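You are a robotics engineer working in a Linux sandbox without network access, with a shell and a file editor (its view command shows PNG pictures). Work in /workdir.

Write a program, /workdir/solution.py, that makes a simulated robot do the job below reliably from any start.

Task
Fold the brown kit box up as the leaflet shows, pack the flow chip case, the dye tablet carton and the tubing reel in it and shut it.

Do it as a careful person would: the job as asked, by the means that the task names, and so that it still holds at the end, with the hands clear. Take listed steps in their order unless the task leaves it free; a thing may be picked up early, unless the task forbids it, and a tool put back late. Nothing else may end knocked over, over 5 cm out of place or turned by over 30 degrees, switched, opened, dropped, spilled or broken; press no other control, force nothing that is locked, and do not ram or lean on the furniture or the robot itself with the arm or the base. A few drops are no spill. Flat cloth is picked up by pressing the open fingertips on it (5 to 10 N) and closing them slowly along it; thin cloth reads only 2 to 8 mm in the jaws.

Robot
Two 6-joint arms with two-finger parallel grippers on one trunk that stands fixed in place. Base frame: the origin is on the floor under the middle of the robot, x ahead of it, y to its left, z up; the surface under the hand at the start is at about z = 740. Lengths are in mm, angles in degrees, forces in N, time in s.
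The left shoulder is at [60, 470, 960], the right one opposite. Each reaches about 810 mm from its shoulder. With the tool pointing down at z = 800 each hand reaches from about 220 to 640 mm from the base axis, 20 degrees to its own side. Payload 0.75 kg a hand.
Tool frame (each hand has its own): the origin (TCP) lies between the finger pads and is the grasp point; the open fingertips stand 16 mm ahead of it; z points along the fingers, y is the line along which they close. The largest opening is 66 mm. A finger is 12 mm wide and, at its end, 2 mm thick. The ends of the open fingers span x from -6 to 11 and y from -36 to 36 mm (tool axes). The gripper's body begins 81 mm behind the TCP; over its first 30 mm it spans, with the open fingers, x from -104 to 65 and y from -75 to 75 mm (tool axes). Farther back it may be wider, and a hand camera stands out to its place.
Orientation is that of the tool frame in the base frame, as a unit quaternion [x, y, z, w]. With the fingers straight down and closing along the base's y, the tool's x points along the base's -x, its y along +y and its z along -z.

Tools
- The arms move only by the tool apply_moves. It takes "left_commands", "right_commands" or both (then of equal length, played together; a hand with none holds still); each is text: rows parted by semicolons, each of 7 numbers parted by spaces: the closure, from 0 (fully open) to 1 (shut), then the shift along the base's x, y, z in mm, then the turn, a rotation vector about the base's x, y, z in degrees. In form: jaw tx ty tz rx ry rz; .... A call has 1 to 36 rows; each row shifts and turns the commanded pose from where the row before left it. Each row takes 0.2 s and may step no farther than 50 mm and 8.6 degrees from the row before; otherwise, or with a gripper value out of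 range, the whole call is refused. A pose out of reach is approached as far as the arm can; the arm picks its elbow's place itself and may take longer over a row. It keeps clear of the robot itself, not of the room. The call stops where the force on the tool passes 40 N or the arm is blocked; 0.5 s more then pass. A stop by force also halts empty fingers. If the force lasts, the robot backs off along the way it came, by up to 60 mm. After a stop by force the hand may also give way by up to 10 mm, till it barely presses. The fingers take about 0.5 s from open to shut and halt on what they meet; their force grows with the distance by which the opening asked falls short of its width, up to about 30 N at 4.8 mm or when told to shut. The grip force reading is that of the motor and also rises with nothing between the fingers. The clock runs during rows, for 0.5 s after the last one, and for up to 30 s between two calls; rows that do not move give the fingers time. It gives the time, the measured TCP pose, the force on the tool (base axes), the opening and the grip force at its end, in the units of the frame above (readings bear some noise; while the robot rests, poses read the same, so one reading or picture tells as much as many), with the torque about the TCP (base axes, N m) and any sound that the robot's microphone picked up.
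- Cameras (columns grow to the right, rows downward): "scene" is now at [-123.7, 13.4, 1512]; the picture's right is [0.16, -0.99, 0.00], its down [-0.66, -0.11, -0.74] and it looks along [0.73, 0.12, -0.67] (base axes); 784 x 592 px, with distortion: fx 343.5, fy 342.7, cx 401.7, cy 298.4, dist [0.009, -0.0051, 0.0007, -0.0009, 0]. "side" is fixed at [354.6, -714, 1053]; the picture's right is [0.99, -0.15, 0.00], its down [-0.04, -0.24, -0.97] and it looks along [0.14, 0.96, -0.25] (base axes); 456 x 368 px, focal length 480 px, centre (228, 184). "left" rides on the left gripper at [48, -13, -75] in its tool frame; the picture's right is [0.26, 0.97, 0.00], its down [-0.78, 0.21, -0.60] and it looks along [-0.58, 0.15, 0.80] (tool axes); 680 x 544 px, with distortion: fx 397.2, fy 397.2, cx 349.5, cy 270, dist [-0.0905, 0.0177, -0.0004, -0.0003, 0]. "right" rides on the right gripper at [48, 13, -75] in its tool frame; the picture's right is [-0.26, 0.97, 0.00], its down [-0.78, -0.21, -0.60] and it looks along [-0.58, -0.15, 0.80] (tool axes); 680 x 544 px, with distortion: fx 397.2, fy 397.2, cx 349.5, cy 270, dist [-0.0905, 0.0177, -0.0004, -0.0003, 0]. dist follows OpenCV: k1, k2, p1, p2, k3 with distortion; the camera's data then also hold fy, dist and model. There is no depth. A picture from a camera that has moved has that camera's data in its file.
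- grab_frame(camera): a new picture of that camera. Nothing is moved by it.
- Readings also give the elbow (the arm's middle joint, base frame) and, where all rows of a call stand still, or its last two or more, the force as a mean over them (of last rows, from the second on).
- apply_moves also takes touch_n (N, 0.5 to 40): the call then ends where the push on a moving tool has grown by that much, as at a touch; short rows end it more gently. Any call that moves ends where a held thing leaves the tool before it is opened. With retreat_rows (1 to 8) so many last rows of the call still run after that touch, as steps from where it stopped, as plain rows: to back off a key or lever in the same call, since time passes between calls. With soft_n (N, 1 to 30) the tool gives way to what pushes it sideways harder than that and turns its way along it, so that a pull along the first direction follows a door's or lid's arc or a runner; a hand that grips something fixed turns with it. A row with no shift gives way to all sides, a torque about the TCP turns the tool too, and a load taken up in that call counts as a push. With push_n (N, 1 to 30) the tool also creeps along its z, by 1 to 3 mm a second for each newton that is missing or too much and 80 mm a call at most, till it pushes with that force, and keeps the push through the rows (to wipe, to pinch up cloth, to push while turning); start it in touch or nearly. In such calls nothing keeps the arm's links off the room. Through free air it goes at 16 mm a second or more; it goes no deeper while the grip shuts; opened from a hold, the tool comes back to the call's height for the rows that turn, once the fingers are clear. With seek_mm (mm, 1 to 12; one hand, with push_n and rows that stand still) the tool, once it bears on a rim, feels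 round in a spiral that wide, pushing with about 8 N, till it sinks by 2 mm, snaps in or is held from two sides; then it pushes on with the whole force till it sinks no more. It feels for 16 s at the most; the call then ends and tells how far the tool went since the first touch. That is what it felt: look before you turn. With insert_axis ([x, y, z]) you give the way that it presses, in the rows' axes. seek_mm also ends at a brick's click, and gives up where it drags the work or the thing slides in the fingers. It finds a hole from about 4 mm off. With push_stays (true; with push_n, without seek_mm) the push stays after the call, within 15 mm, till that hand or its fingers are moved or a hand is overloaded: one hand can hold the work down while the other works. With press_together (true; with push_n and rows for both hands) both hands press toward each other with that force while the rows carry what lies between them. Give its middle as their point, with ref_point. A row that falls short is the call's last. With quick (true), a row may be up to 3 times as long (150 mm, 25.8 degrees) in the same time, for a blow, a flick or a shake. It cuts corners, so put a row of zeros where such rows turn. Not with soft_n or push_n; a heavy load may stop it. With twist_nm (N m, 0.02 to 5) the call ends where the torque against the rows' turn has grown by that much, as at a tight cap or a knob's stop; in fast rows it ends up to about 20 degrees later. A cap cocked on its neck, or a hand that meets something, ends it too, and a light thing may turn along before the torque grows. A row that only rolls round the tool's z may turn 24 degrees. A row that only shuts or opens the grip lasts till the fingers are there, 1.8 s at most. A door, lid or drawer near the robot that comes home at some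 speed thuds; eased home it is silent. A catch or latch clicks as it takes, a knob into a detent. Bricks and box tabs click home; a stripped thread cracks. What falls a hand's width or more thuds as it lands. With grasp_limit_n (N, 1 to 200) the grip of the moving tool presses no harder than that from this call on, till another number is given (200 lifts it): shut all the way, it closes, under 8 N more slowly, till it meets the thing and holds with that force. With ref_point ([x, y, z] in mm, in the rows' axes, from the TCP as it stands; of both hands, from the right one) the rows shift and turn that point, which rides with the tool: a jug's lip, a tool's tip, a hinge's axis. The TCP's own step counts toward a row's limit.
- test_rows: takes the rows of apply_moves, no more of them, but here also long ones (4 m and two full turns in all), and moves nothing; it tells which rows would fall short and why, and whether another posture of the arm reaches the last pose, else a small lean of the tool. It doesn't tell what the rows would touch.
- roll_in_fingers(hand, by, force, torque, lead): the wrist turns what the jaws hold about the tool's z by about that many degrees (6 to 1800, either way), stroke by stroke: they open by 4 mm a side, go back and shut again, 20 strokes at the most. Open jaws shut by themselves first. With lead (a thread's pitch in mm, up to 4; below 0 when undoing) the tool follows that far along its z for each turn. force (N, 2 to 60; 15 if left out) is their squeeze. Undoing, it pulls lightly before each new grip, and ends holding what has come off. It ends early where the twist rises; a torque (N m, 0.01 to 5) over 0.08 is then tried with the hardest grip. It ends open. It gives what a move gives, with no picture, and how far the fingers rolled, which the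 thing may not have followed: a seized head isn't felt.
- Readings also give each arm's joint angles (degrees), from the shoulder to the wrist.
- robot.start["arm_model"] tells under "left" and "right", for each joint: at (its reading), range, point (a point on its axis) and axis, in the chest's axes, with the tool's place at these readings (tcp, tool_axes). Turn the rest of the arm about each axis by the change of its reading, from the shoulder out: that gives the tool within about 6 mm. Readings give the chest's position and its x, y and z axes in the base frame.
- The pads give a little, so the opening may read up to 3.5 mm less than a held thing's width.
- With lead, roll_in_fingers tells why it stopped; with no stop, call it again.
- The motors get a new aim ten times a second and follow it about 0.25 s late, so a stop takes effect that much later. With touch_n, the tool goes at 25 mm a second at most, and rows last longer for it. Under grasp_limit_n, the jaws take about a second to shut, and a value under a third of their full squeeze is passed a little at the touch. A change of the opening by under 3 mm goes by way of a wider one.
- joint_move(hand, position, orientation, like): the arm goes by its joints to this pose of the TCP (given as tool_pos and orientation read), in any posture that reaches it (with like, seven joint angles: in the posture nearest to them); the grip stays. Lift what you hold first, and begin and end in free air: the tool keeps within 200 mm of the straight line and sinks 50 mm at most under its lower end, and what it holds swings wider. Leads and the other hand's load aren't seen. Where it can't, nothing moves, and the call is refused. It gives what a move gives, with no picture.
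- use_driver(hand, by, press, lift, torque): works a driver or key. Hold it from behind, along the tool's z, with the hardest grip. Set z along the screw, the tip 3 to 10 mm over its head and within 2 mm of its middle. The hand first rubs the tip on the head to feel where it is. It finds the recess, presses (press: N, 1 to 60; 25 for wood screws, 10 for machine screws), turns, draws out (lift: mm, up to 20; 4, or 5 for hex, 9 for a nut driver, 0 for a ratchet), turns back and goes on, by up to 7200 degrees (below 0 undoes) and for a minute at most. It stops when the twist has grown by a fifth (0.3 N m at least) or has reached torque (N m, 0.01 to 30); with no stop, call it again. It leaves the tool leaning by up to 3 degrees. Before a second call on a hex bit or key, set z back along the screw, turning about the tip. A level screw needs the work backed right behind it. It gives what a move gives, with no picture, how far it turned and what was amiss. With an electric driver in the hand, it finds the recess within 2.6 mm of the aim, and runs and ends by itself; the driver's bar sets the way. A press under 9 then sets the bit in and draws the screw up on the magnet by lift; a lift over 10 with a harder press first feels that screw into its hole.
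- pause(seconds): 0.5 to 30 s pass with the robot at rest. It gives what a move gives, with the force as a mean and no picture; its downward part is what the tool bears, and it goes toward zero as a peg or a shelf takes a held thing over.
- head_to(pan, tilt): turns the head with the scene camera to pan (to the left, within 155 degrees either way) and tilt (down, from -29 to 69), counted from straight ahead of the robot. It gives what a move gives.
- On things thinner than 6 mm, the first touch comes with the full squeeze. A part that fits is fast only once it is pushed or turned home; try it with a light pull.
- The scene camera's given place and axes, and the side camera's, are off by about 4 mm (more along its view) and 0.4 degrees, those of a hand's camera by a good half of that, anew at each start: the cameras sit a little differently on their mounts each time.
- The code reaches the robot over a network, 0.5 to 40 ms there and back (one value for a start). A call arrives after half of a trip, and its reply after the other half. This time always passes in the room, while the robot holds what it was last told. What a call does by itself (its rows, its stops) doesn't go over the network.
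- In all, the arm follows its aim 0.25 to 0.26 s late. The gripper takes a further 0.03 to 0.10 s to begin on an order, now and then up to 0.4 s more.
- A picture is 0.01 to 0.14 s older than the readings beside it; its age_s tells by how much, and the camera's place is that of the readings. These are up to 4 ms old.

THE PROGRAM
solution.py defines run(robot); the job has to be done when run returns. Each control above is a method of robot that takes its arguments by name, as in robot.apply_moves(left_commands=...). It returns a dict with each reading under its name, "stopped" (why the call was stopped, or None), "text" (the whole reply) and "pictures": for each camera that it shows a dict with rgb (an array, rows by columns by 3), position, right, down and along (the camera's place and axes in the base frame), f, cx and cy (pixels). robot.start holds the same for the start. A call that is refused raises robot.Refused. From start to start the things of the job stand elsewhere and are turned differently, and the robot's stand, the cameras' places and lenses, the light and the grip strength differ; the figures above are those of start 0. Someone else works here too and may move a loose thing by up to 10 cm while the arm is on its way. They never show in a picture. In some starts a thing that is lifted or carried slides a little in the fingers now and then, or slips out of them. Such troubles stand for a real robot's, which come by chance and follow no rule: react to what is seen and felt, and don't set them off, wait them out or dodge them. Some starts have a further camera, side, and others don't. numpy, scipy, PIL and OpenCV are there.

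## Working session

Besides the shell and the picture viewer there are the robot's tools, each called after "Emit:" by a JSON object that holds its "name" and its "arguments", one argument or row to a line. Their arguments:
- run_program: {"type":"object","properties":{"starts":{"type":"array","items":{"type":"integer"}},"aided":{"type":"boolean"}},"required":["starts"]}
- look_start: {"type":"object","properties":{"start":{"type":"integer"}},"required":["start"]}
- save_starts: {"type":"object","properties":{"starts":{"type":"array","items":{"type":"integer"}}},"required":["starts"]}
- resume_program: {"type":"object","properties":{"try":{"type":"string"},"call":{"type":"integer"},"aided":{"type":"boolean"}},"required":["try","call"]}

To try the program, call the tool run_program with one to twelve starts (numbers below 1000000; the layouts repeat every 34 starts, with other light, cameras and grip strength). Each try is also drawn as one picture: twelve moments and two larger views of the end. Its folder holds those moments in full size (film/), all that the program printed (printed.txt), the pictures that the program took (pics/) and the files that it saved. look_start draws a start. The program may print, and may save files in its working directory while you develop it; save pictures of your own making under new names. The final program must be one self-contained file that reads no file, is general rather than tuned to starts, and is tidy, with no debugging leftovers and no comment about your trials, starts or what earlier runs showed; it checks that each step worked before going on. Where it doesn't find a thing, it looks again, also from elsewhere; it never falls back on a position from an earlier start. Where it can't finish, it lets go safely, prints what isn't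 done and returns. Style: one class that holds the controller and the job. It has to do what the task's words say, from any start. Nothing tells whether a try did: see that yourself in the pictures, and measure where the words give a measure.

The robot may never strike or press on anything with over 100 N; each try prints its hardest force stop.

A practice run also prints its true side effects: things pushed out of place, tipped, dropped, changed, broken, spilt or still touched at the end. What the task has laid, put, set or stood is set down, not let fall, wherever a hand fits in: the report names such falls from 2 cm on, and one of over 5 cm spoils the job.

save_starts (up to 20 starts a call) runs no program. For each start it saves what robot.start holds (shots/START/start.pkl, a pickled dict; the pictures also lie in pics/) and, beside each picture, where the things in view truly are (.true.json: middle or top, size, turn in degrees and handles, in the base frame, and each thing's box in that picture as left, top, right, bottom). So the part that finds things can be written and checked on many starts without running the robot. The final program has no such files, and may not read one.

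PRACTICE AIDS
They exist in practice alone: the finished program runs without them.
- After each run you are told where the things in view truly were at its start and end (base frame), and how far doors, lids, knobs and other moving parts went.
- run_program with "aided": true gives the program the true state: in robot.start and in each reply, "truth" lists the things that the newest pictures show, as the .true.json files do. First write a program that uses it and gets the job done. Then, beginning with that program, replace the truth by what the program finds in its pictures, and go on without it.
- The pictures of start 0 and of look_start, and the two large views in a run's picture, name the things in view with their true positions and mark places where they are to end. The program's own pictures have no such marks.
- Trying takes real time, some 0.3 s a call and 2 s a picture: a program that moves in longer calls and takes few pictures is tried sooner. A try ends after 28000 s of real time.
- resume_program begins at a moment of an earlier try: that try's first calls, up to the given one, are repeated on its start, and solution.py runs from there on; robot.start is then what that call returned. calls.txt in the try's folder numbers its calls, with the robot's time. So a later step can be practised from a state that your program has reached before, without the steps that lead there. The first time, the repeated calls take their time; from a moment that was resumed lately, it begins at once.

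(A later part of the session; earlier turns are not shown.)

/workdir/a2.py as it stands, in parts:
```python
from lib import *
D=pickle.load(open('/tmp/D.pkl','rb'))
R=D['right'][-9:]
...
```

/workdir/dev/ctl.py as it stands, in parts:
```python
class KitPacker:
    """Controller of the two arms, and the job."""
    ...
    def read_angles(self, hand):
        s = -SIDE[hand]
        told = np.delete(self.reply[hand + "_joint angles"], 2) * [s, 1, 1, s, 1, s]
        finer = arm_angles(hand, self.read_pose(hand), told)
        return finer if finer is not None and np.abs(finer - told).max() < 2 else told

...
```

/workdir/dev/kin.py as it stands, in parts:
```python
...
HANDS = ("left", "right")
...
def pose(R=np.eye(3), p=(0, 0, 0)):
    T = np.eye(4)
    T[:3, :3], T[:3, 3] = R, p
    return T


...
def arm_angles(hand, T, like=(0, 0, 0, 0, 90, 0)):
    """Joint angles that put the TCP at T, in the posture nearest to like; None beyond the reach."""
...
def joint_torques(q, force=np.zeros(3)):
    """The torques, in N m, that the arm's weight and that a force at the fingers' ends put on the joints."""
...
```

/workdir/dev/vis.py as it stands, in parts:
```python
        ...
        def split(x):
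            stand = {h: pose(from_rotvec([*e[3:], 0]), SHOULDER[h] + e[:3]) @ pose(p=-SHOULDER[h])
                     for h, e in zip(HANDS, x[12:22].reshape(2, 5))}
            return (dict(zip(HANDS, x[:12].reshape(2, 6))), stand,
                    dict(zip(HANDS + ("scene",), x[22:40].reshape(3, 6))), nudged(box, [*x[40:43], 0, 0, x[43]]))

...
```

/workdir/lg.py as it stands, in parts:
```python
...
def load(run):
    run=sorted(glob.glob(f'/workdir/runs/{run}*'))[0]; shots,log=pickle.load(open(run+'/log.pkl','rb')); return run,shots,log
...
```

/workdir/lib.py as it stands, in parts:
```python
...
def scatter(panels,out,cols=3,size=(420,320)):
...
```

```bash
cd /workdir && cat dev/vis.py n.sh mont.py build.py dry.py; ls runs | tail -5
```

```text
    # ------------------------------------------------------------------ cameras

    def look(self, name):
        """A new picture, with its camera's calibrated pose as T."""
        cam = dict(self.robot.grab_frame(camera=name)["pictures"][name], name=name)
        U, _, V = np.linalg.svd(np.column_stack([cam["right"], cam["down"], cam["along"]]))
        cam["given"] = pose(U @ V, cam["position"])
        cam.setdefault("fy", cam["f"])
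        cam["dist"] = np.asarray(cam.get("dist", np.zeros(5)), float)
        if name in HANDS:
            cam["angles"] = self.read_angles(name)
            cam["given"] = inverse(self.read_pose(name)) @ cam["given"]
        cam["T"] = self.camera_pose(cam, self.offset, self.stand, self.mount)
        return self.prepare(cam)

    @staticmethod
    def prepare(cam):
        """Add the smoothed picture, its warmth (red less blue) and the mask of what is not the black robot."""
        cam["smooth"] = cv2.GaussianBlur(cam["rgb"].astype(np.float32), (0, 0), 0.8)
        cam["warmth"] = cam["smooth"][..., 0] - cam["smooth"][..., 2]
        light = cam["smooth"].max(-1)
        bright = (light > 0.5 * np.percentile(light, 75)).astype(np.uint8)
        bright = cv2.morphologyEx(bright, cv2.MORPH_CLOSE, np.ones((9, 9)))
        cam["free"] = cv2.erode(bright, np.ones((7, 7)), borderValue=0)
        return cam

    @staticmethod
    def camera_pose(cam, offset, stand, mount):
        name = cam["name"]
        carrier = stand[name] @ arm_frames(name, cam["angles"] + offset[name])[-1] if name in HANDS else np.eye(4)
        return nudged(carrier @ cam["given"], mount.get(name, np.zeros(6)))

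    @staticmethod
    def sample(image, pixels):
        pixels = pixels.astype(np.float32)
        return cv2.remap(image, pixels[..., 0], pixels[..., 1], cv2.INTER_LINEAR, borderValue=0)

    def outline_matches(self, cam, box, reach):
        """Points of the flat blank's outline, the card edges found near them and the normals, in pixels."""
        points, outward = [], []
        for a, b in zip(OUTLINE, np.roll(OUTLINE, -1, 0)):
            d = unit(b - a)
            for t in np.arange(3, np.linalg.norm(b - a) - 2.9, 4):
                points.append([*(a + d * t), CARD])
                outward.append([d[1], -d[0], 0])
        points, outward = np.array(points), np.array(outward)
        at = project(cam, carry(box, points))
        tangent = project(cam, carry(box, points + np.cross(EZ, outward))) - at
        normal = tangent[:, ::-1] * [-1, 1] / (np.linalg.norm(tangent, axis=1, keepdims=True) + 1e-9)
        shifts = np.arange(-reach - 2, reach + 2.01, 0.5)
        line = at[:, None] + shifts[:, None] * normal[:, None]
        warmth, free = self.sample(cam["warmth"], line), self.sample(cam["free"], line)
        drop = (warmth[:, :-4] - warmth[:, 4:]) * free[:, 2:-2]
        k = drop[:, 1:-1].argmax(1) + 1
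        a, b, c = (drop[np.arange(len(k)), k + i] for i in (-1, 0, 1))
        shift = shifts[k + 2] + 0.25 * (a - c) / np.minimum(a - 2 * b + c, -1e-6)
        good = (b > 12) & (a <= b) & (c <= b) & (a > 0) & (c > 0)
        return points[good], (at + shift[:, None] * normal)[good], normal[good]

    def fit_camera(self, cam, reaches):
        """Move the camera till the blank's outline fits; gives the matches that then agree."""
        for reach in reaches:
            points, found, normal = self.outline_matches(cam, self.box, reach)
            if len(points) < 40:
                return None

            def misses(x):
                return ((project({**cam, "T": nudged(cam["T"], x)}, carry(self.box, points)) - found) * normal).sum(1)

            x = least_squares(lambda x: np.append(misses(x), x * 0.15), np.zeros(6), loss="cauchy",
                              f_scale=reach / 6, max_nfev=20).x
            agree = np.abs(misses(x)) < 0.6
            cam = {**cam, "T": nudged(cam["T"], x)}
        return (points[agree], found[agree], normal[agree]) if agree.mean() > 0.75 and agree.sum() > 70 else None

    def adjust(self, views, errors, box):
        """Fit the arms' and cameras' errors and the blank's place, counted from box, to the views of the blank."""

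        def split(x):
            stand = {h: pose(from_rotvec([*e[3:], 0]), SHOULDER[h] + e[:3]) @ pose(p=-SHOULDER[h])
                     for h, e in zip(HANDS, x[12:22].reshape(2, 5))}
            return (dict(zip(HANDS, x[:12].reshape(2, 6))), stand,
                    dict(zip(HANDS + ("scene",), x[22:40].reshape(3, 6))), nudged(box, [*x[40:43], 0, 0, x[43]]))

        def misses(x):
            offset, stand, mount, blank = split(x)
            parts = [x / ERROR_SPREAD]
            for cam, (points, found, normal) in views:
                T = self.camera_pose(cam, offset, stand, mount)
                parts.append(((project({**cam, "T": T}, carry(blank, points)) - found) * normal).sum(1) / 1.5)
            return np.concatenate(parts)

        fit = least_squares(misses, errors, method="lm", max_nfev=6 * len(errors))
        self.offset, self.stand, self.mount, self.box = split(fit.x)
        for hand in HANDS:
            T = self.tip(hand, self.posture[hand] - self.trim[hand])
            self.aim[hand] = Way(T[:3, 3], T[:3, :3])
        self.residual = 1.5 * np.sqrt(np.mean(fit.fun[len(errors):] ** 2))
        return fit.x

    def viewpoint(self, hand, target, R, distance):
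        """The waypoint from which the hand's camera has the target just beyond the fingertips."""
        eye, gaze = R @ ([48, -13 * SIDE[hand], -75] - TIP), R @ unit([-0.42, 0.11 * SIDE[hand], 0.9])
        return Way(target - distance * gaze - eye, R)

    def next_viewpoint(self, hand, taken, rng):
        """A viewpoint over the blank, within easy reach, that is most unlike the postures taken."""
        best, score = None, -1
        for _ in range(120):
            R = from_rotvec([*rng.uniform(-32, 32, 2), 0]) @ turn(EZ, rng.uniform(-180, 180)) @ DOWN
            target = carry(self.box, [0, rng.uniform(-40, 130), 0])
            view = self.viewpoint(hand, target, R, rng.uniform(230, 320))
            p, q = view.p, self.solve(hand, view)
            body = p - 120 * R[:, 2]
            if (q is None or q[2] < 30 or q[4] < 25 or p[2] < TABLE_Z + 70 or unit(target - p)[2] > -0.72
                    or not 270 < body[0] < self.box[0, 3] + 70 or p[0] < 250 or SIDE[hand] * body[1] < -120):
                continue
            novelty = min([np.linalg.norm((q - t) * [1, 1.5, 1.5, 1, 1, 0.5]) for t in taken] + [-abs(q[5]) + 400])
            if novelty > score and self.plan({hand: [view]}, 45):
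                best, score = view, novelty
        return best

    def calibrate(self):
        """Look at the flat blank from several postures to learn where the fingers truly are."""
        scene = self.look("scene")
        views = [(scene, self.fit_camera(scene, (8, 4, 2)))]
        rng, errors, box = np.random.default_rng(0), 0 * ERROR_SPREAD, self.box
        for hand in HANDS:
            taken = []
            while len(taken) < 12 and sum(cam["name"] == hand for cam, _ in views) < 7:
                self.reach({hand: [self.next_viewpoint(hand, taken, rng)] * 2}, 45, within=50)
                taken.append(self.posture[hand])
                cam = self.look(hand)
                matches = self.fit_camera(cam, (45, 30, 15, 8, 4, 3))
                if matches:
                    views.append((cam, matches))
                    errors = self.adjust(views, errors, box)
            self.move({hand: [self.park_pose(hand)]}, 45)
#!/bin/bash
# notes of a run (default newest)
R=${1:-$(ls runs | tail -1)}; cat runs/$R*/notes.txt | tr -s ' ' | cut -c1-${2:-220}
import sys
from PIL import Image
# mont.py out cols scale files[:x0,y0,x1,y1][@rot]
out,cols,sc=sys.argv[1],int(sys.argv[2]),float(sys.argv[3])
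ims=[]
for f in sys.argv[4:]:
    rot=0
    if '@' in f: f,r=f.split('@'); rot=int(r)
    c=None
    if ':' in f: f,c=f.split(':'); c=tuple(map(int,c.split(',')))
    im=Image.open(f).convert('RGB')
    if c: im=im.crop(c)
    if rot: im=im.rotate(rot,expand=True)
    ims.append(im.resize((int(im.width*sc),int(im.height*sc)),Image.LANCZOS))
w=max(i.width for i in ims);h=max(i.height for i in ims)
W=Image.new('RGB',(w*cols,h*((len(ims)+cols-1)//cols)))
for i,im in enumerate(ims): W.paste(im,(w*(i%cols),h*(i//cols)))
W.save(out)
import sys,re,os
# build.py experiment.py [rundir tag]
src=''.join(open('dev/'+f).read() for f in ('kin.py','ctl.py','vis.py','plan.py','job.py','dbg.py') if os.path.exists('dev/'+f))+open(sys.argv[1]).read()
if len(sys.argv)>2:
    n=int(re.findall(r'\[(\d+)\] MARK %s '%re.escape(sys.argv[3]),open(f'runs/{sys.argv[2]}/notes.txt').read())[-1])
    src+='\nRESUME=(%r,%d)\n'%(open(f'runs/{sys.argv[2]}/state_{sys.argv[3]}.pkl','rb').read(),n); print('call',n)
else: src+='\nRESUME=None\n'
open('solution.py','w').write(src); compile(src,'s','exec')
# dry run of solution.py against an ideal kinematic robot; angles after each step: DRY dict in the experiment
import sys,pickle,os,time,numpy as np
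os.makedirs('/tmp/dry',exist_ok=True)
run=sys.argv[1]; shots,log=pickle.load(open(f'runs/{run}/log.pkl','rb'))
src=open('solution.py').read(); os.chdir('/tmp/dry')
G={}; exec(compile(src,'solution.py','exec'),G)
class R:
    Refused=Exception
    start=dict([l[2] for l in log if 'left_tool_pos' in l[2]][-1],truth=list(shots[-1]['truth'].values()))
    def __getattr__(s,k): return lambda **kw: dict(s.start,stopped=None,text='',left_force=np.zeros(3),right_force=np.zeros(3))
D=G['Dev']; D.read_angles=lambda s,h: s.posture[h]-s.trim[h] if h in s.trim else np.zeros(6)+30
D.look=lambda s,n: None; D.learn_lag=lambda s,h:None; D.say=lambda *a:None
peak={}
mv=D.move
def move(s,paths,*a,**k):
    mv(s,paths,*a,**k)
    for p in paths.values():
        for w in p:
            for n,v in w.folds.items():
                if n!='base': peak[n]=max(peak.get(n,0),v)
D.move=move
def step(s,tag,*a):
    s.park(*G['HANDS'])
    for n,v in peak.items(): s.angles[n]=max(s.angles[n],.595*v-3*(v<100))
    if peak.get('inner',0)>85: s.angles.update({n:90 for n in ('front','top','inner','fear+','fear-','side+','side-')})
    s.note('step',tag,time.process_time())
D.step=step
G['run'](R()); print(''.join(l for l in open('notes.txt') if ']  a' not in l)[-1800:])
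028_start2
029_start2
030_start2
031_start2
032_start2
```

```bash
cd /workdir && ./n.sh | grep -v '] a[0-9]'; ls runs/032_start2/pics | grep png | tr '\n' ' '
```

```text
[114] start side-=27
[114] plan 0.17 right [ 1. 13. 4. 5. 43.]
[121] peak back=0 bear+=-3 box=[ 401 6 741 -172 0] fear+=-3 side+=136 | err [-0.1 1.3 -2.3] F [7 4 3] o 44
[129] => f+ bear+=-1 box=[ 401 6 742 -172 0] fear+=-1 side+=80
[129] MARK f+ t 352.50
[129] plan 0.11 left [ 1. 49. 1. 30. 40.]
[138] peak box=[ 395 7 741 -169 0] lid=16 side-=115 | err [-3.1 -2.9 3.9] F [-4 2 0] o 41
[146] => f- box=[ 394 6 742 -169 0] side-=67
[146] MARK f- t 407.90
[146] plan 0.11 left [ 1. 41. -12. 9. -16.]
[155] peak box=[ 394 7 741 -169 0] fear+=142 side+=70 | err [0.1 0.6 3.4] F [ 1 -3 1] o 0
[162] => e+ box=[ 394 7 742 -169 0] fear+=81
[162] MARK e+ t 457.20
[162] plan 0.10 left [ 1. 42. -8. 1. -6.]
[168] peak box=[ 395 8 741 -169 0] fear-=147 side-=62 | err [-5. -1.7 1.5] F [ 1 -4 1] o 0
[175] => e- box=[ 395 8 742 -169 0] fear-=84
[175] MARK e- t 503.80
[175] plan 0.17 left [ 1. -11. 10. -18. 42.]
[188] pried box=[ 395 8 741 -169 0] inner=1 top=1 | err [ 0.6 -0.1 -2.6] F [-2 2 -2] o 42
[198] up box=[ 396 8 741 -170 0] fear+=84 front=75 inner=8 top=16 | err [-3.5 -0.6 2.9] F [ 2 -4 2] o 42
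[200] over fear+=127 fear-=128 front=100 inner=13 side+=68 side-=66 top=43 | err [-2.9 2.2 7.9] F [ 3 -2 7] o 41
[208] => front box=[ 396 8 742 -170 0] fear+=81 fear-=84 front=52 inner=1 lid=17 side-=65 top=20
[208] MARK front t 585.60
[208] plan 0.10 left [ 1. 2. 21. -1.]
[215] {'front': 61, 'top': 13, 'inner': 8} box=[ 396 8 741 -170 0] front=63 | err [0.7 2.5 3.1] F [ 1 -2 0] o 48
[217] {'front': 90, 'top': 13, 'inner': 8} box=[ 396 9 741 -170 0] fear+=91 fear-=92 front=87 inner=3 top=24 | err [0.9 2. 1.8] F [ 1 -3 1] o 48
[219] {'front': 90, 'top': 30, 'inner': 20} fear+=106 fear-=107 front=94 inner=7 side+=70 top=32 | err [0.6 4.1 4.3] F [ 2 -3 3] o 49
[221] {'front': 90, 'top': 48, 'inner': 32} fear+=117 fear-=120 front=96 inner=13 side+=73 side-=70 top=46 | err [0.7 5.2 7.6] F [ 2 -3 7] o 49
[223] {'front': 90, 'top': 66, 'inner': 44} box=[ 396 8 741 -170 0] fear+=151 fear-=151 front=108 inner=11 side+=64 side-=62 top=58 | err [0.5 7.5 9.2] F [ 2 -1 8] o 40
[225] {'front': 90, 'top': 84, 'inner': 56} fear+=157 fear-=156 front=113 inner=10 side+=56 side-=56 top=70 | err [ 0.5 14.1 17.2] F [ 0 1 13] o 31
[227] {'front': 90, 'top': 90, 'inner': 80} box=[ 396 9 741 -170 0] fear+=171 fear-=171 inner=5 side+=55 side-=54 top=100 | err [ 0.3 19.3 20.6] F [ 1 3 13] o 19
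[229] {'front': 90, 'top': 90, 'inner': 90} fear+=172 front=110 inner=0 side+=60 top=121 | err [ 0.4 16.9 22.9] F [ 0 4 12] o 13
[231] squeezed front=108 inner=-6 top=128 | err [ 0.4 15.4 23. ] F [ 0 2 12] o 12
[239] => roll box=[ 396 8 742 -170 0] fear+=100 fear-=100 front=64 inner=2 side+=65 top=72
[239] MARK roll t 649.90
146_scene.png 147_scene.png 155_scene.png 164_scene.png 174_scene.png 183_scene.png 193_scene.png 200_scene.png 207_scene.png 214_scene.png 228_scene.png 238_scene.png 240_scene.png 248_scene.png 255_left.png 257_left.png 259_left.png 261_left.png 264_left.png 266_left.png 268_left.png 270_left.png 272_left.png 280_scene.png 
```

View /workdir/runs/032_start2/film.png

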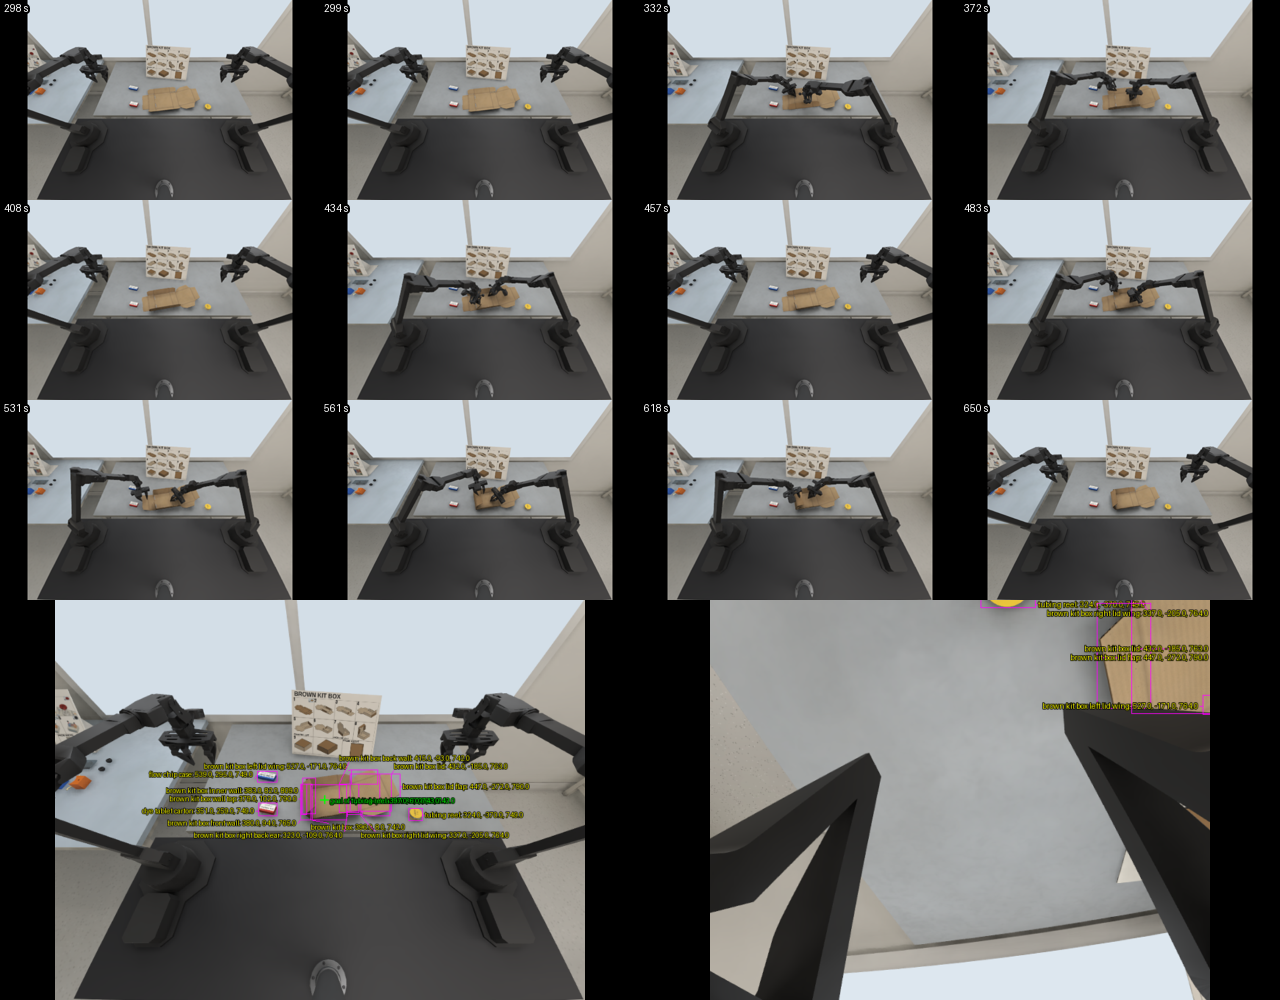

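```bash
cd /workdir && P=runs/032_start2/pics; python3 mont.py /tmp/m.png 3 0.6 $P/255_left.png $P/257_left.png $P/259_left.png $P/261_left.png $P/264_left.png $P/270_left.png
```

```text
(no output)
```

View /tmp/m.png

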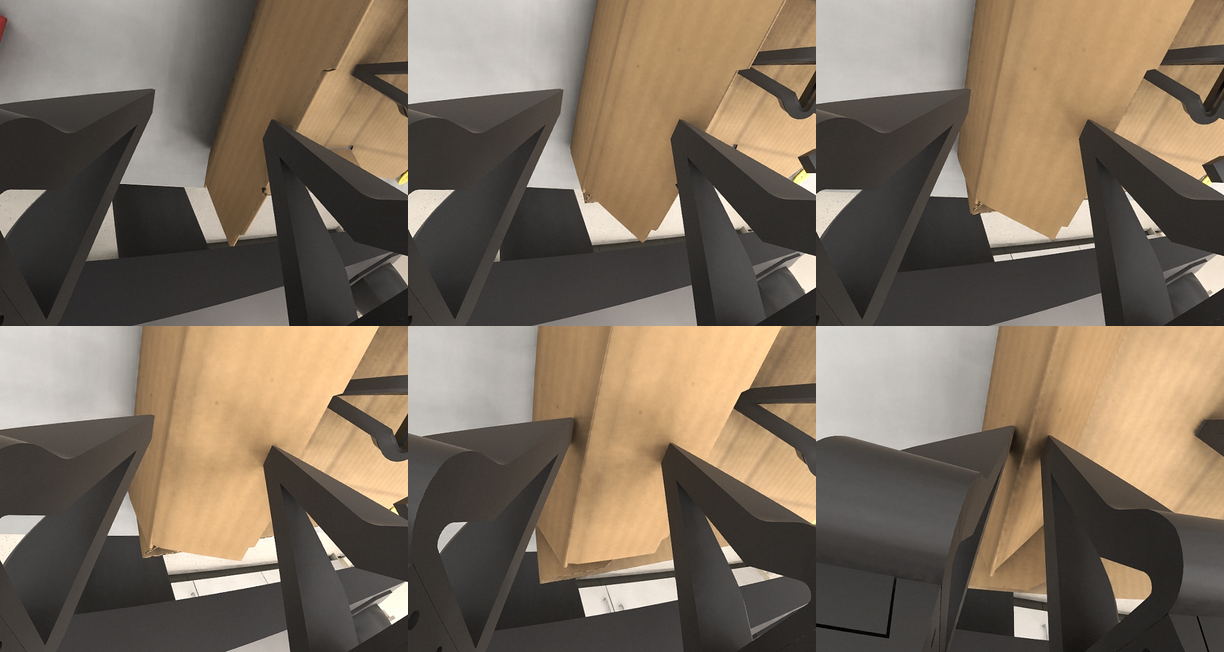

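```bash
cd /workdir && cat lg.py; python3 lg.py 032_start2 right 130 140; python3 lg.py 032_start2 left 130 140;  python3 lg.py 032_start2 left 114 122
```

```text
# lg.py run hand [first last]: tip path in the box frame from a run's log
import sys,pickle,glob,os
src=''.join(open('/workdir/dev/'+f).read() for f in ('kin.py','ctl.py','vis.py','plan.py','job.py')); exec(src)
np.set_printoptions(precision=1,suppress=True,linewidth=200)
def load(run):
    run=sorted(glob.glob(f'/workdir/runs/{run}*'))[0]; shots,log=pickle.load(open(run+'/log.pkl','rb')); return run,shots,log
def packer(state):
    d=KitPacker.__new__(KitPacker); d.__dict__.update(state); d.aim={h:Way(*w) for h,w in d.aim.items()}; return d
if __name__=='__main__':
    run,shots,log=load(sys.argv[1]); h=sys.argv[2]
    n0=shots[0]['n']-[l[0] for l in log].index('grab_frame')
    for i,(k,kw,r) in enumerate(log,n0):
        if int(sys.argv[3])<=i<=int(sys.argv[4]) and h+'_commands' in kw:
            d=packer(min(shots,key=lambda s:abs(s['n']-i-1))['state']); d.reply=r; T=inverse(d.box)@d.tip(h); s=''
            if 'ctl' in r: s='goal %s cmd %s'%((inverse(d.box)@d.tip(h,r['ctl'][h][2]))[:3,3],(inverse(d.box)@d.tip(h,arm_angles(h,r['ctl'][h][0])))[:3,3])
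            print(i,kw[h+'_commands'].count(';')+1,'tip',T[:3,3],s,'z',(T[:3,2]*100).astype(int),'y',(T[:3,1]*100).astype(int),'F',(np.array(r[h+'_force'])@d.box[:3,:3]).round().astype(int),'q',d.read_angles(h).astype(int))
130 23 tip [14.4 59.3 11.6] goal [17.2 59.6 11.7] cmd [11.2 53.1 23.2] z [ 12 -36 -92] y [ 10 -91  38] F [2 3 1] q [43 47 76 26 52 13]
131 7 tip [14.2 58.9  3.4] goal [17.2 59.6  3.7] cmd [ 17.   68.8 -11.1] z [ 11 -37 -92] y [ 11 -91  38] F [ 0 -2 17] q [43 48 76 26 51 12]
132 32 tip [-122.1  -48.6   30. ] goal [-119.3  -48.8   29. ] cmd [-124.2  -42.3   42. ] z [  0  49 -87] y [99  0  1] F [ 2 -2  1] q [ -35   50   70  -27   42 -111]
133 1 tip [-118.6  -49.8   25.8] goal [-119.1  -49.    29. ] cmd [-120.9  -43.2   48.5] z [  1  49 -87] y [99  0  1] F [-2  3 -1] q [ -35   50   71  -28   42 -110]
134 1 tip [-117.3  -49.8   26.2] goal [-119.1  -49.    29. ] cmd [-123.7  -40.    55.6] z [  1  48 -87] y [99  0  1] F [-1  0 -1] q [ -35   50   70  -28   42 -110]
135 1 tip [-117.7  -48.9   27.5] goal [-119.1  -49.    29. ] cmd [-127.7  -40.7   58.2] z [  1  49 -87] y [99  0  1] F [ 0  0 -2] q [ -35   50   70  -28   42 -110]
136 28 tip [-42.4 -51.7  36.1] goal [-36.4 -49.   31.5] cmd [-27.9 -41.7  45.8] z [  0  49 -86] y [99  0  0] F [-5  1  3] q [ -41   39   90  -33   31 -109]
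139 11 tip [-79.2 -47.3  43. ] goal [-79.4 -49.   38.1] cmd [-86.4 -44.7  53.7] z [  1  50 -86] y [99  0  1] F [ 2 -2  0] q [ -38   43   81  -30   37 -109]
140 6 tip [-78.  -64.8  69.1] goal [-79.8 -66.2  68.5] cmd [-85.  -63.7  90.2] z [  1  49 -86] y [99  0  1] F [-1  1 -1] q [ -36   38   84  -29   39 -110]
115 25 tip [-47.2 -59.9  11.2] goal [-46.9 -59.9  12.4] cmd [-51.4 -53.5  22.8] z [ 27  53 -79] y [-14 -79 -58] F [ 2 -2  0] q [-34  50  77 -42  51   2]
116 7 tip [-48.1 -58.6   4.1] goal [-46.9 -59.9   4.4] cmd [-31.6 -65.1 -16.5] z [ 27  54 -79] y [-14 -78 -59] F [-3  1 17] q [-34  51  77 -43  50   4]
```

```bash
cd /workdir && cat > a7.py <<'E'
exec(open('lg.py').read().split("if __name__")[0])
import matplotlib; matplotlib.use('Agg'); import matplotlib.pyplot as plt
D=[]
for run in sorted(os.listdir('runs')):
    if not os.path.exists(f'runs/{run}/log.pkl'): continue
    try: _,shots,log=load(run)
    except Exception as e: continue
    prev={}
    for k,kw,r in log:
        if 'left_tool_pos' not in r: continue
        d=KitPacker.__new__(KitPacker); d.reply=r
        for h in HANDS:
            q=d.read_angles(h)
            if h in r.get('ctl',{}) and h in prev:
                cmd,way,goal,F=r['ctl'][h]; c=arm_angles(h,cmd,q)
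                if c is not None: D.append((run,h,q,c,q-prev[h],way,F,np.array(r[h+'_force']),goal))
            prev[h]=q
print(len(D),sorted({x[0] for x in D}))
pickle.dump(D,open('/tmp/D.pkl','wb'))
fig,ax=plt.subplots(2,3,figsize=(13,8))
for i in range(6):
    a=ax.flat[i]
    for h,m in (('left','o'),('right','x')):
        S=[x for x in D if x[1]==h and np.abs(x[6]).max()==0 and np.abs(x[7]).max()<4 and abs(x[4][i])>.05 and abs(x[5][i])==1]
        a.scatter([joint_torques(x[2])[0][i] if i in(1,2,3,4) else joint_torques(x[2])[0][1] for x in S],[(x[3]-x[2])[i] for x in S],c=['r' if x[5][i]>0 else 'b' for x in S],marker=m,s=12)
    a.grid(); a.set_title(str(i+1))
plt.tight_layout(); plt.savefig('/tmp/m.png',dpi=80)
E
python3 a7.py
```

```text
Traceback (most recent call last):
  File "/workdir/a7.py", line 2, in <module>
    import matplotlib; matplotlib.use('Agg'); import matplotlib.pyplot as plt
    ^^^^^^^^^^^^^^^^^
ModuleNotFoundError: No module named 'matplotlib'
```

View /tmp/m.png

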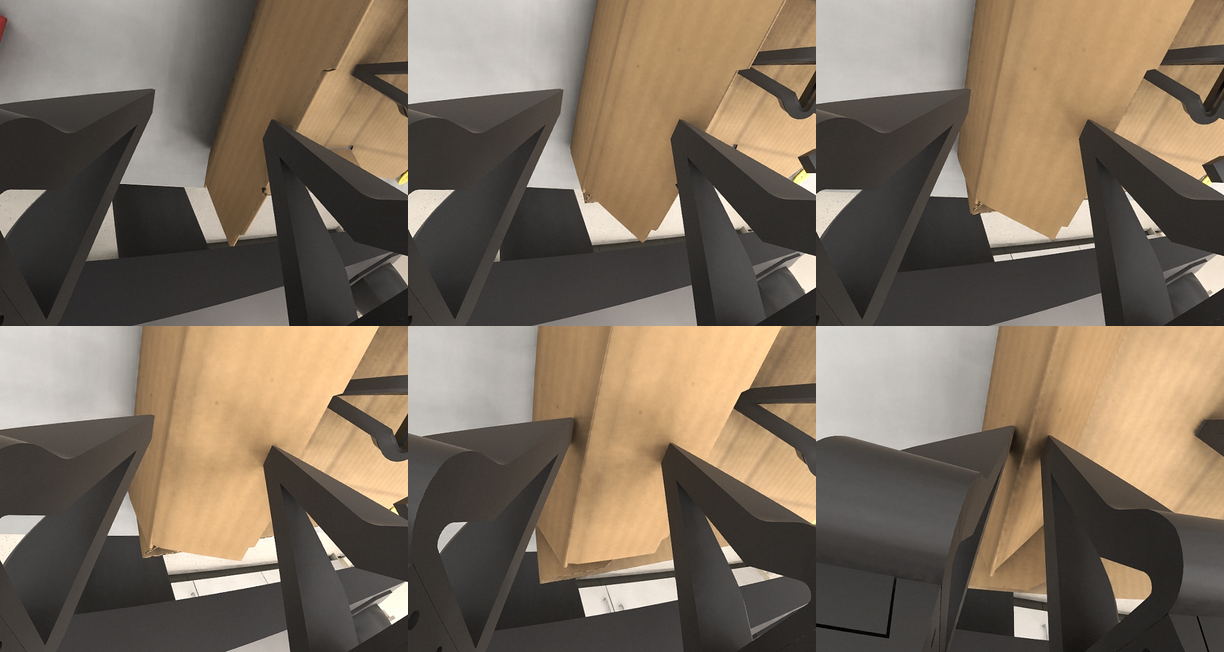

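```bash
cd /workdir && cat > plot.py <<'E'
import cv2,numpy as np
def panel(series,title='',w=420,h=300):
    im=np.full((h,w,3),255,np.uint8); X=np.concatenate([np.asarray(s[0],float) for s in series]);Y=np.concatenate([np.asarray(s[1],float) for s in series])
    x0,x1,y0,y1=X.min(),X.max()+1e-9,Y.min(),Y.max()+1e-9
    f=lambda x,y:(int(40+(x-x0)/(x1-x0)*(w-50)),int(h-20-(y-y0)/(y1-y0)*(h-35)))
    def ticks(a,b):
        s=10**np.floor(np.log10((b-a)/3)); s*=5 if (b-a)/s>18 else 2 if (b-a)/s>8 else 1
        return np.arange(np.ceil(a/s)*s,b,s)
    for t in ticks(x0,x1): cv2.line(im,f(t,y0),f(t,y1),(220,)*3); cv2.putText(im,'%g'%round(t,5),(f(t,y0)[0]-10,h-5),0,.35,(0,0,0))
    for t in ticks(y0,y1): cv2.line(im,f(x0,t),f(x1,t),(220,)*3); cv2.putText(im,'%g'%round(t,5),(2,f(x0,t)[1]+3),0,.35,(0,0,0))
    for x,y,c in series:
        for a,b in zip(x,y): cv2.circle(im,f(a,b),2,c,-1)
    cv2.putText(im,title,(w//2,11),0,.4,(0,0,0)); return im
def save(ims,cols=3):
    while len(ims)%cols: ims.append(ims[0]*0)
    cv2.imwrite('/tmp/m.png',np.vstack([np.hstack(ims[i:i+cols]) for i in range(0,len(ims),cols)]))
E
python3 - <<'E'
s=open('/workdir/a7.py').read()
s=s.replace("import matplotlib; matplotlib.use('Agg'); import matplotlib.pyplot as plt","import plot")
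s=s[:s.index('fig,ax')]+'''ims=[]
for i in range(6):
    ser=[]
    for h,sg,c in (('left',1,(0,0,255)),('left',-1,(255,0,0)),('right',1,(0,160,255)),('right',-1,(0,160,0))):
        S=[x for x in D if x[1]==h and np.abs(x[6]).max()==0 and np.abs(x[7]).max()<4 and x[4][i]*sg>.05 and x[5][i]==sg]
        ser.append(([joint_torques(x[2])[0][i if i in(1,2,3,4) else 1] for x in S],np.clip([(x[3]-x[2])[i] for x in S],-4,4),c))
    ims.append(plot.panel(ser,str(i+1)))
plot.save(ims)
'''
open('/workdir/a7.py','w').write(s)
E
python3 a7.py
```

```text
357 ['021_start2', '022_start2', '023_start2', '024_start2', '025_start2', '026_start2', '027_start2', '029_start2', '030_start2', '032_start2']
```

View /tmp/m.png

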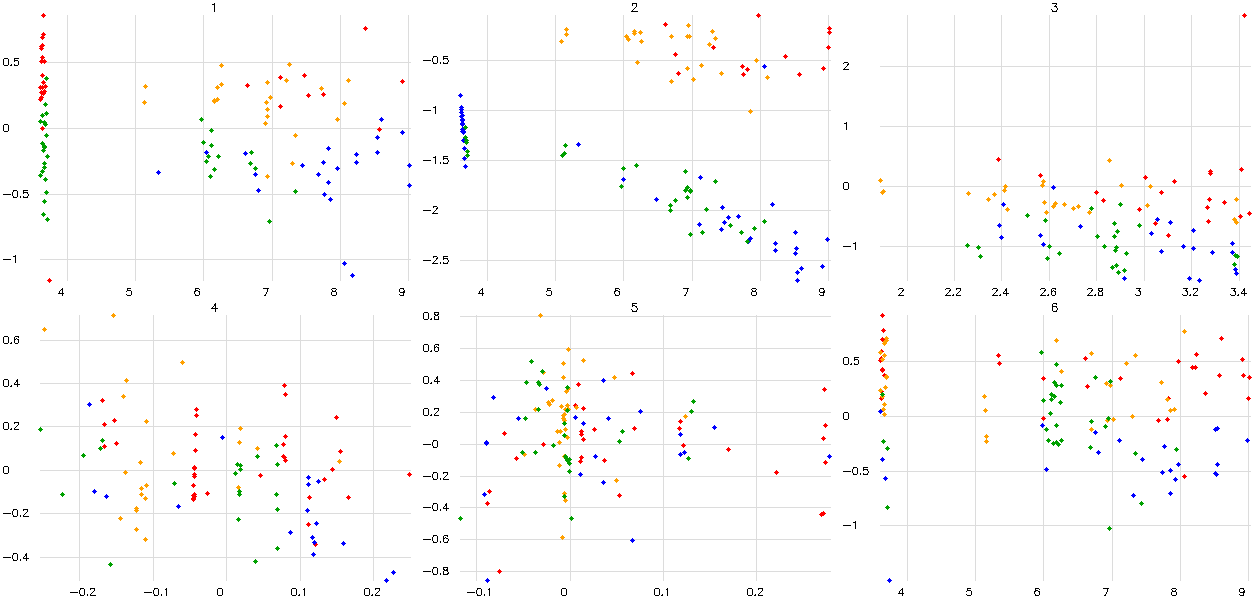

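```bash
cd /workdir && cat > a8.py <<'E'
exec(open('lg.py').read().split("if __name__")[0])
np.set_printoptions(precision=2,suppress=True,linewidth=200)
_,shots,log=load(sys.argv[1]); h=sys.argv[2]; prev=None
for n,(k,kw,r) in enumerate(log):
    if 'left_tool_pos' not in r: continue
    d=KitPacker.__new__(KitPacker); d.reply=r; q=d.read_angles(h)
    cmd=None
    if k=='joint_move' and kw['hand']==h: cmd=pose(Rotation.from_quat(kw['orientation']).as_matrix(),kw['position']); way=0*q; F=0*q
    if h in r.get('ctl',{}): cmd,way,goal,F=r['ctl'][h]
    if cmd is not None and np.abs(F).max()==0 and prev is not None and int(sys.argv[3])<=n<int(sys.argv[4]):
        c=arm_angles(h,cmd,q); print(n,k[:5],kw.get(h+'_commands','').count(';')+1,'lag',c-q,'dq',(q-prev).round(1),''.join('+' if w>.5 else '-' if w<-.5 else '0' for w in way),'j3 %.1f'%r[h+'_joint angles'][2])
    prev=q
E
python3 a8.py 032 right 0 100 | tr -s ' '
```

```text
3 apply 32 lag [-0.27 -0.21 -1.4 0.03 0.08 0. ] dq [ 53.5 45.1 -21.5 -0.4 -30.4 135.7] ++---+ j3 0.0
4 apply 1 lag [-0.48 -0.28 -1.12 0.19 0. -0.34] dq [-0.5 0.4 -0.6 -0.1 0.1 -0.2] -+-0-- j3 0.0
8 apply 9 lag [ 0.3 -2.22 0. -0.01 0.02 0.31] dq [ 3.1 -4.9 8.5 -0.4 -3.6 3.4] +-+--+ j3 0.0
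9 apply 6 lag [ 0.26 -2.15 -0.43 -0.03 -0.23 0.29] dq [ 0. -4.1 0.2 0. 4.2 0. ] +-0-++ j3 0.0
13 apply 31 lag [-0.69 -1.41 -0.01 -0.1 0.18 -0.84] dq [ -48.9 -45.4 28.7 -0.1 22.8 -131.1] --+-+- j3 0.0
14 joint 1 lag [-0.23 -0.37 0.02 -0.06 -0.05 -0.34] dq [-0.2 0. 0.4 -0. 0. -0.3] 000000 j3 0.0
16 apply 23 lag [ 0.23 -1.02 -0.31 0.49 -0.17 0.05] dq [ 32.7 54.2 -29.8 27.9 -28.3 0.8] ++-+-+ j3 0.0
27 apply 9 lag [ 0.03 -2.31 -0.11 0.1 -0.35 0.15] dq [ 0. -2.4 -0.3 -1.4 3.6 2.4] +-+-++ j3 0.0
30 apply 23 lag [ 0.18 -1.15 0.24 0.02 -0.31 0.25] dq [-33.6 -52.7 29. -27.6 26.7 -2.7] --+-+- j3 0.0
31 joint 1 lag [ 0.39 -0.21 -0.13 -0.06 -0.06 0.38] dq [-0. 0.1 0.7 0.1 -0.4 -0. ] 000000 j3 0.0
33 apply 33 lag [ 0.36 -0.68 -0.64 0.32 -0.47 0.25] dq [ 28.8 57.6 -33.8 38.8 -31.2 113.6] ++-+-+ j3 0.0
43 apply 7 lag [ 0.19 -2.11 -0.31 -0.11 0.23 0.78] dq [ 0.1 -2.9 0.9 -1.2 1.5 1.9] +-+-++ j3 0.0
46 apply 33 lag [-0.22 -1.45 0.25 0.05 0.09 -0.29] dq [ -28.5 -55.7 32.5 -38.1 30.2 -114.4] --+-+- j3 0.0
47 joint 1 lag [ 0.01 -0.38 -0.09 0.02 -0.07 -0. ] dq [-0. 0. 0.6 0. 0. -0.2] 000000 j3 0.0
49 apply 32 lag [ 0.48 -0.34 -1.12 0.18 -0.08 0.23] dq [ 32.8 48.3 -15.3 45. -39.7 -118. ] ++-+-- j3 0.0
56 apply 7 lag [ 0.36 -1.99 -0.36 0.07 0.25 0.49] dq [ 0.1 -2.8 0.4 -2.3 1.8 2.9] +-+-++ j3 0.0
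59 apply 31 lag [-0.49 -1.31 -0.03 -0.08 0.15 0.35] dq [-32.7 -46.8 14.9 -43.1 38.2 115.4] --+-++ j3 0.0
60 joint 1 lag [-0.34 -0.15 -0.22 -0.03 0.07 -0.04] dq [ 0.1 -0.1 0.5 -0. -0.1 0.2] 000000 j3 0.0
62 apply 26 lag [ 0.32 -0.7 -0.48 0.73 -0.42 -0.03] dq [ 31.4 46.9 -8.8 58.8 -50. 26.8] ++-+-+ j3 0.0
89 apply 10 lag [ 0.14 -1.77 -0.27 0.14 0.26 -0.04] dq [ 0.2 -3.4 0.7 -4.6 1.5 5.7] +-+-++ j3 0.0
92 apply 25 lag [-0.55 -0.95 0.1 -0.02 -0.59 -0.45] dq [-31.7 -44.8 7.6 -55.9 50.1 -30.3] --+-+- j3 0.0
93 joint 1 lag [-0.2 -0.35 -0.18 -0.09 0.02 -0.09] dq [-0.1 0.5 0.5 0.1 -0.7 -0.2] 000000 j3 0.0
95 apply 25 lag [ 0.07 -0.5 -0.73 0.65 -0.05 -0.3 ] dq [ 28.2 56.6 -29.7 47. -31.8 -5.8] ++-+-- j3 0.0
```

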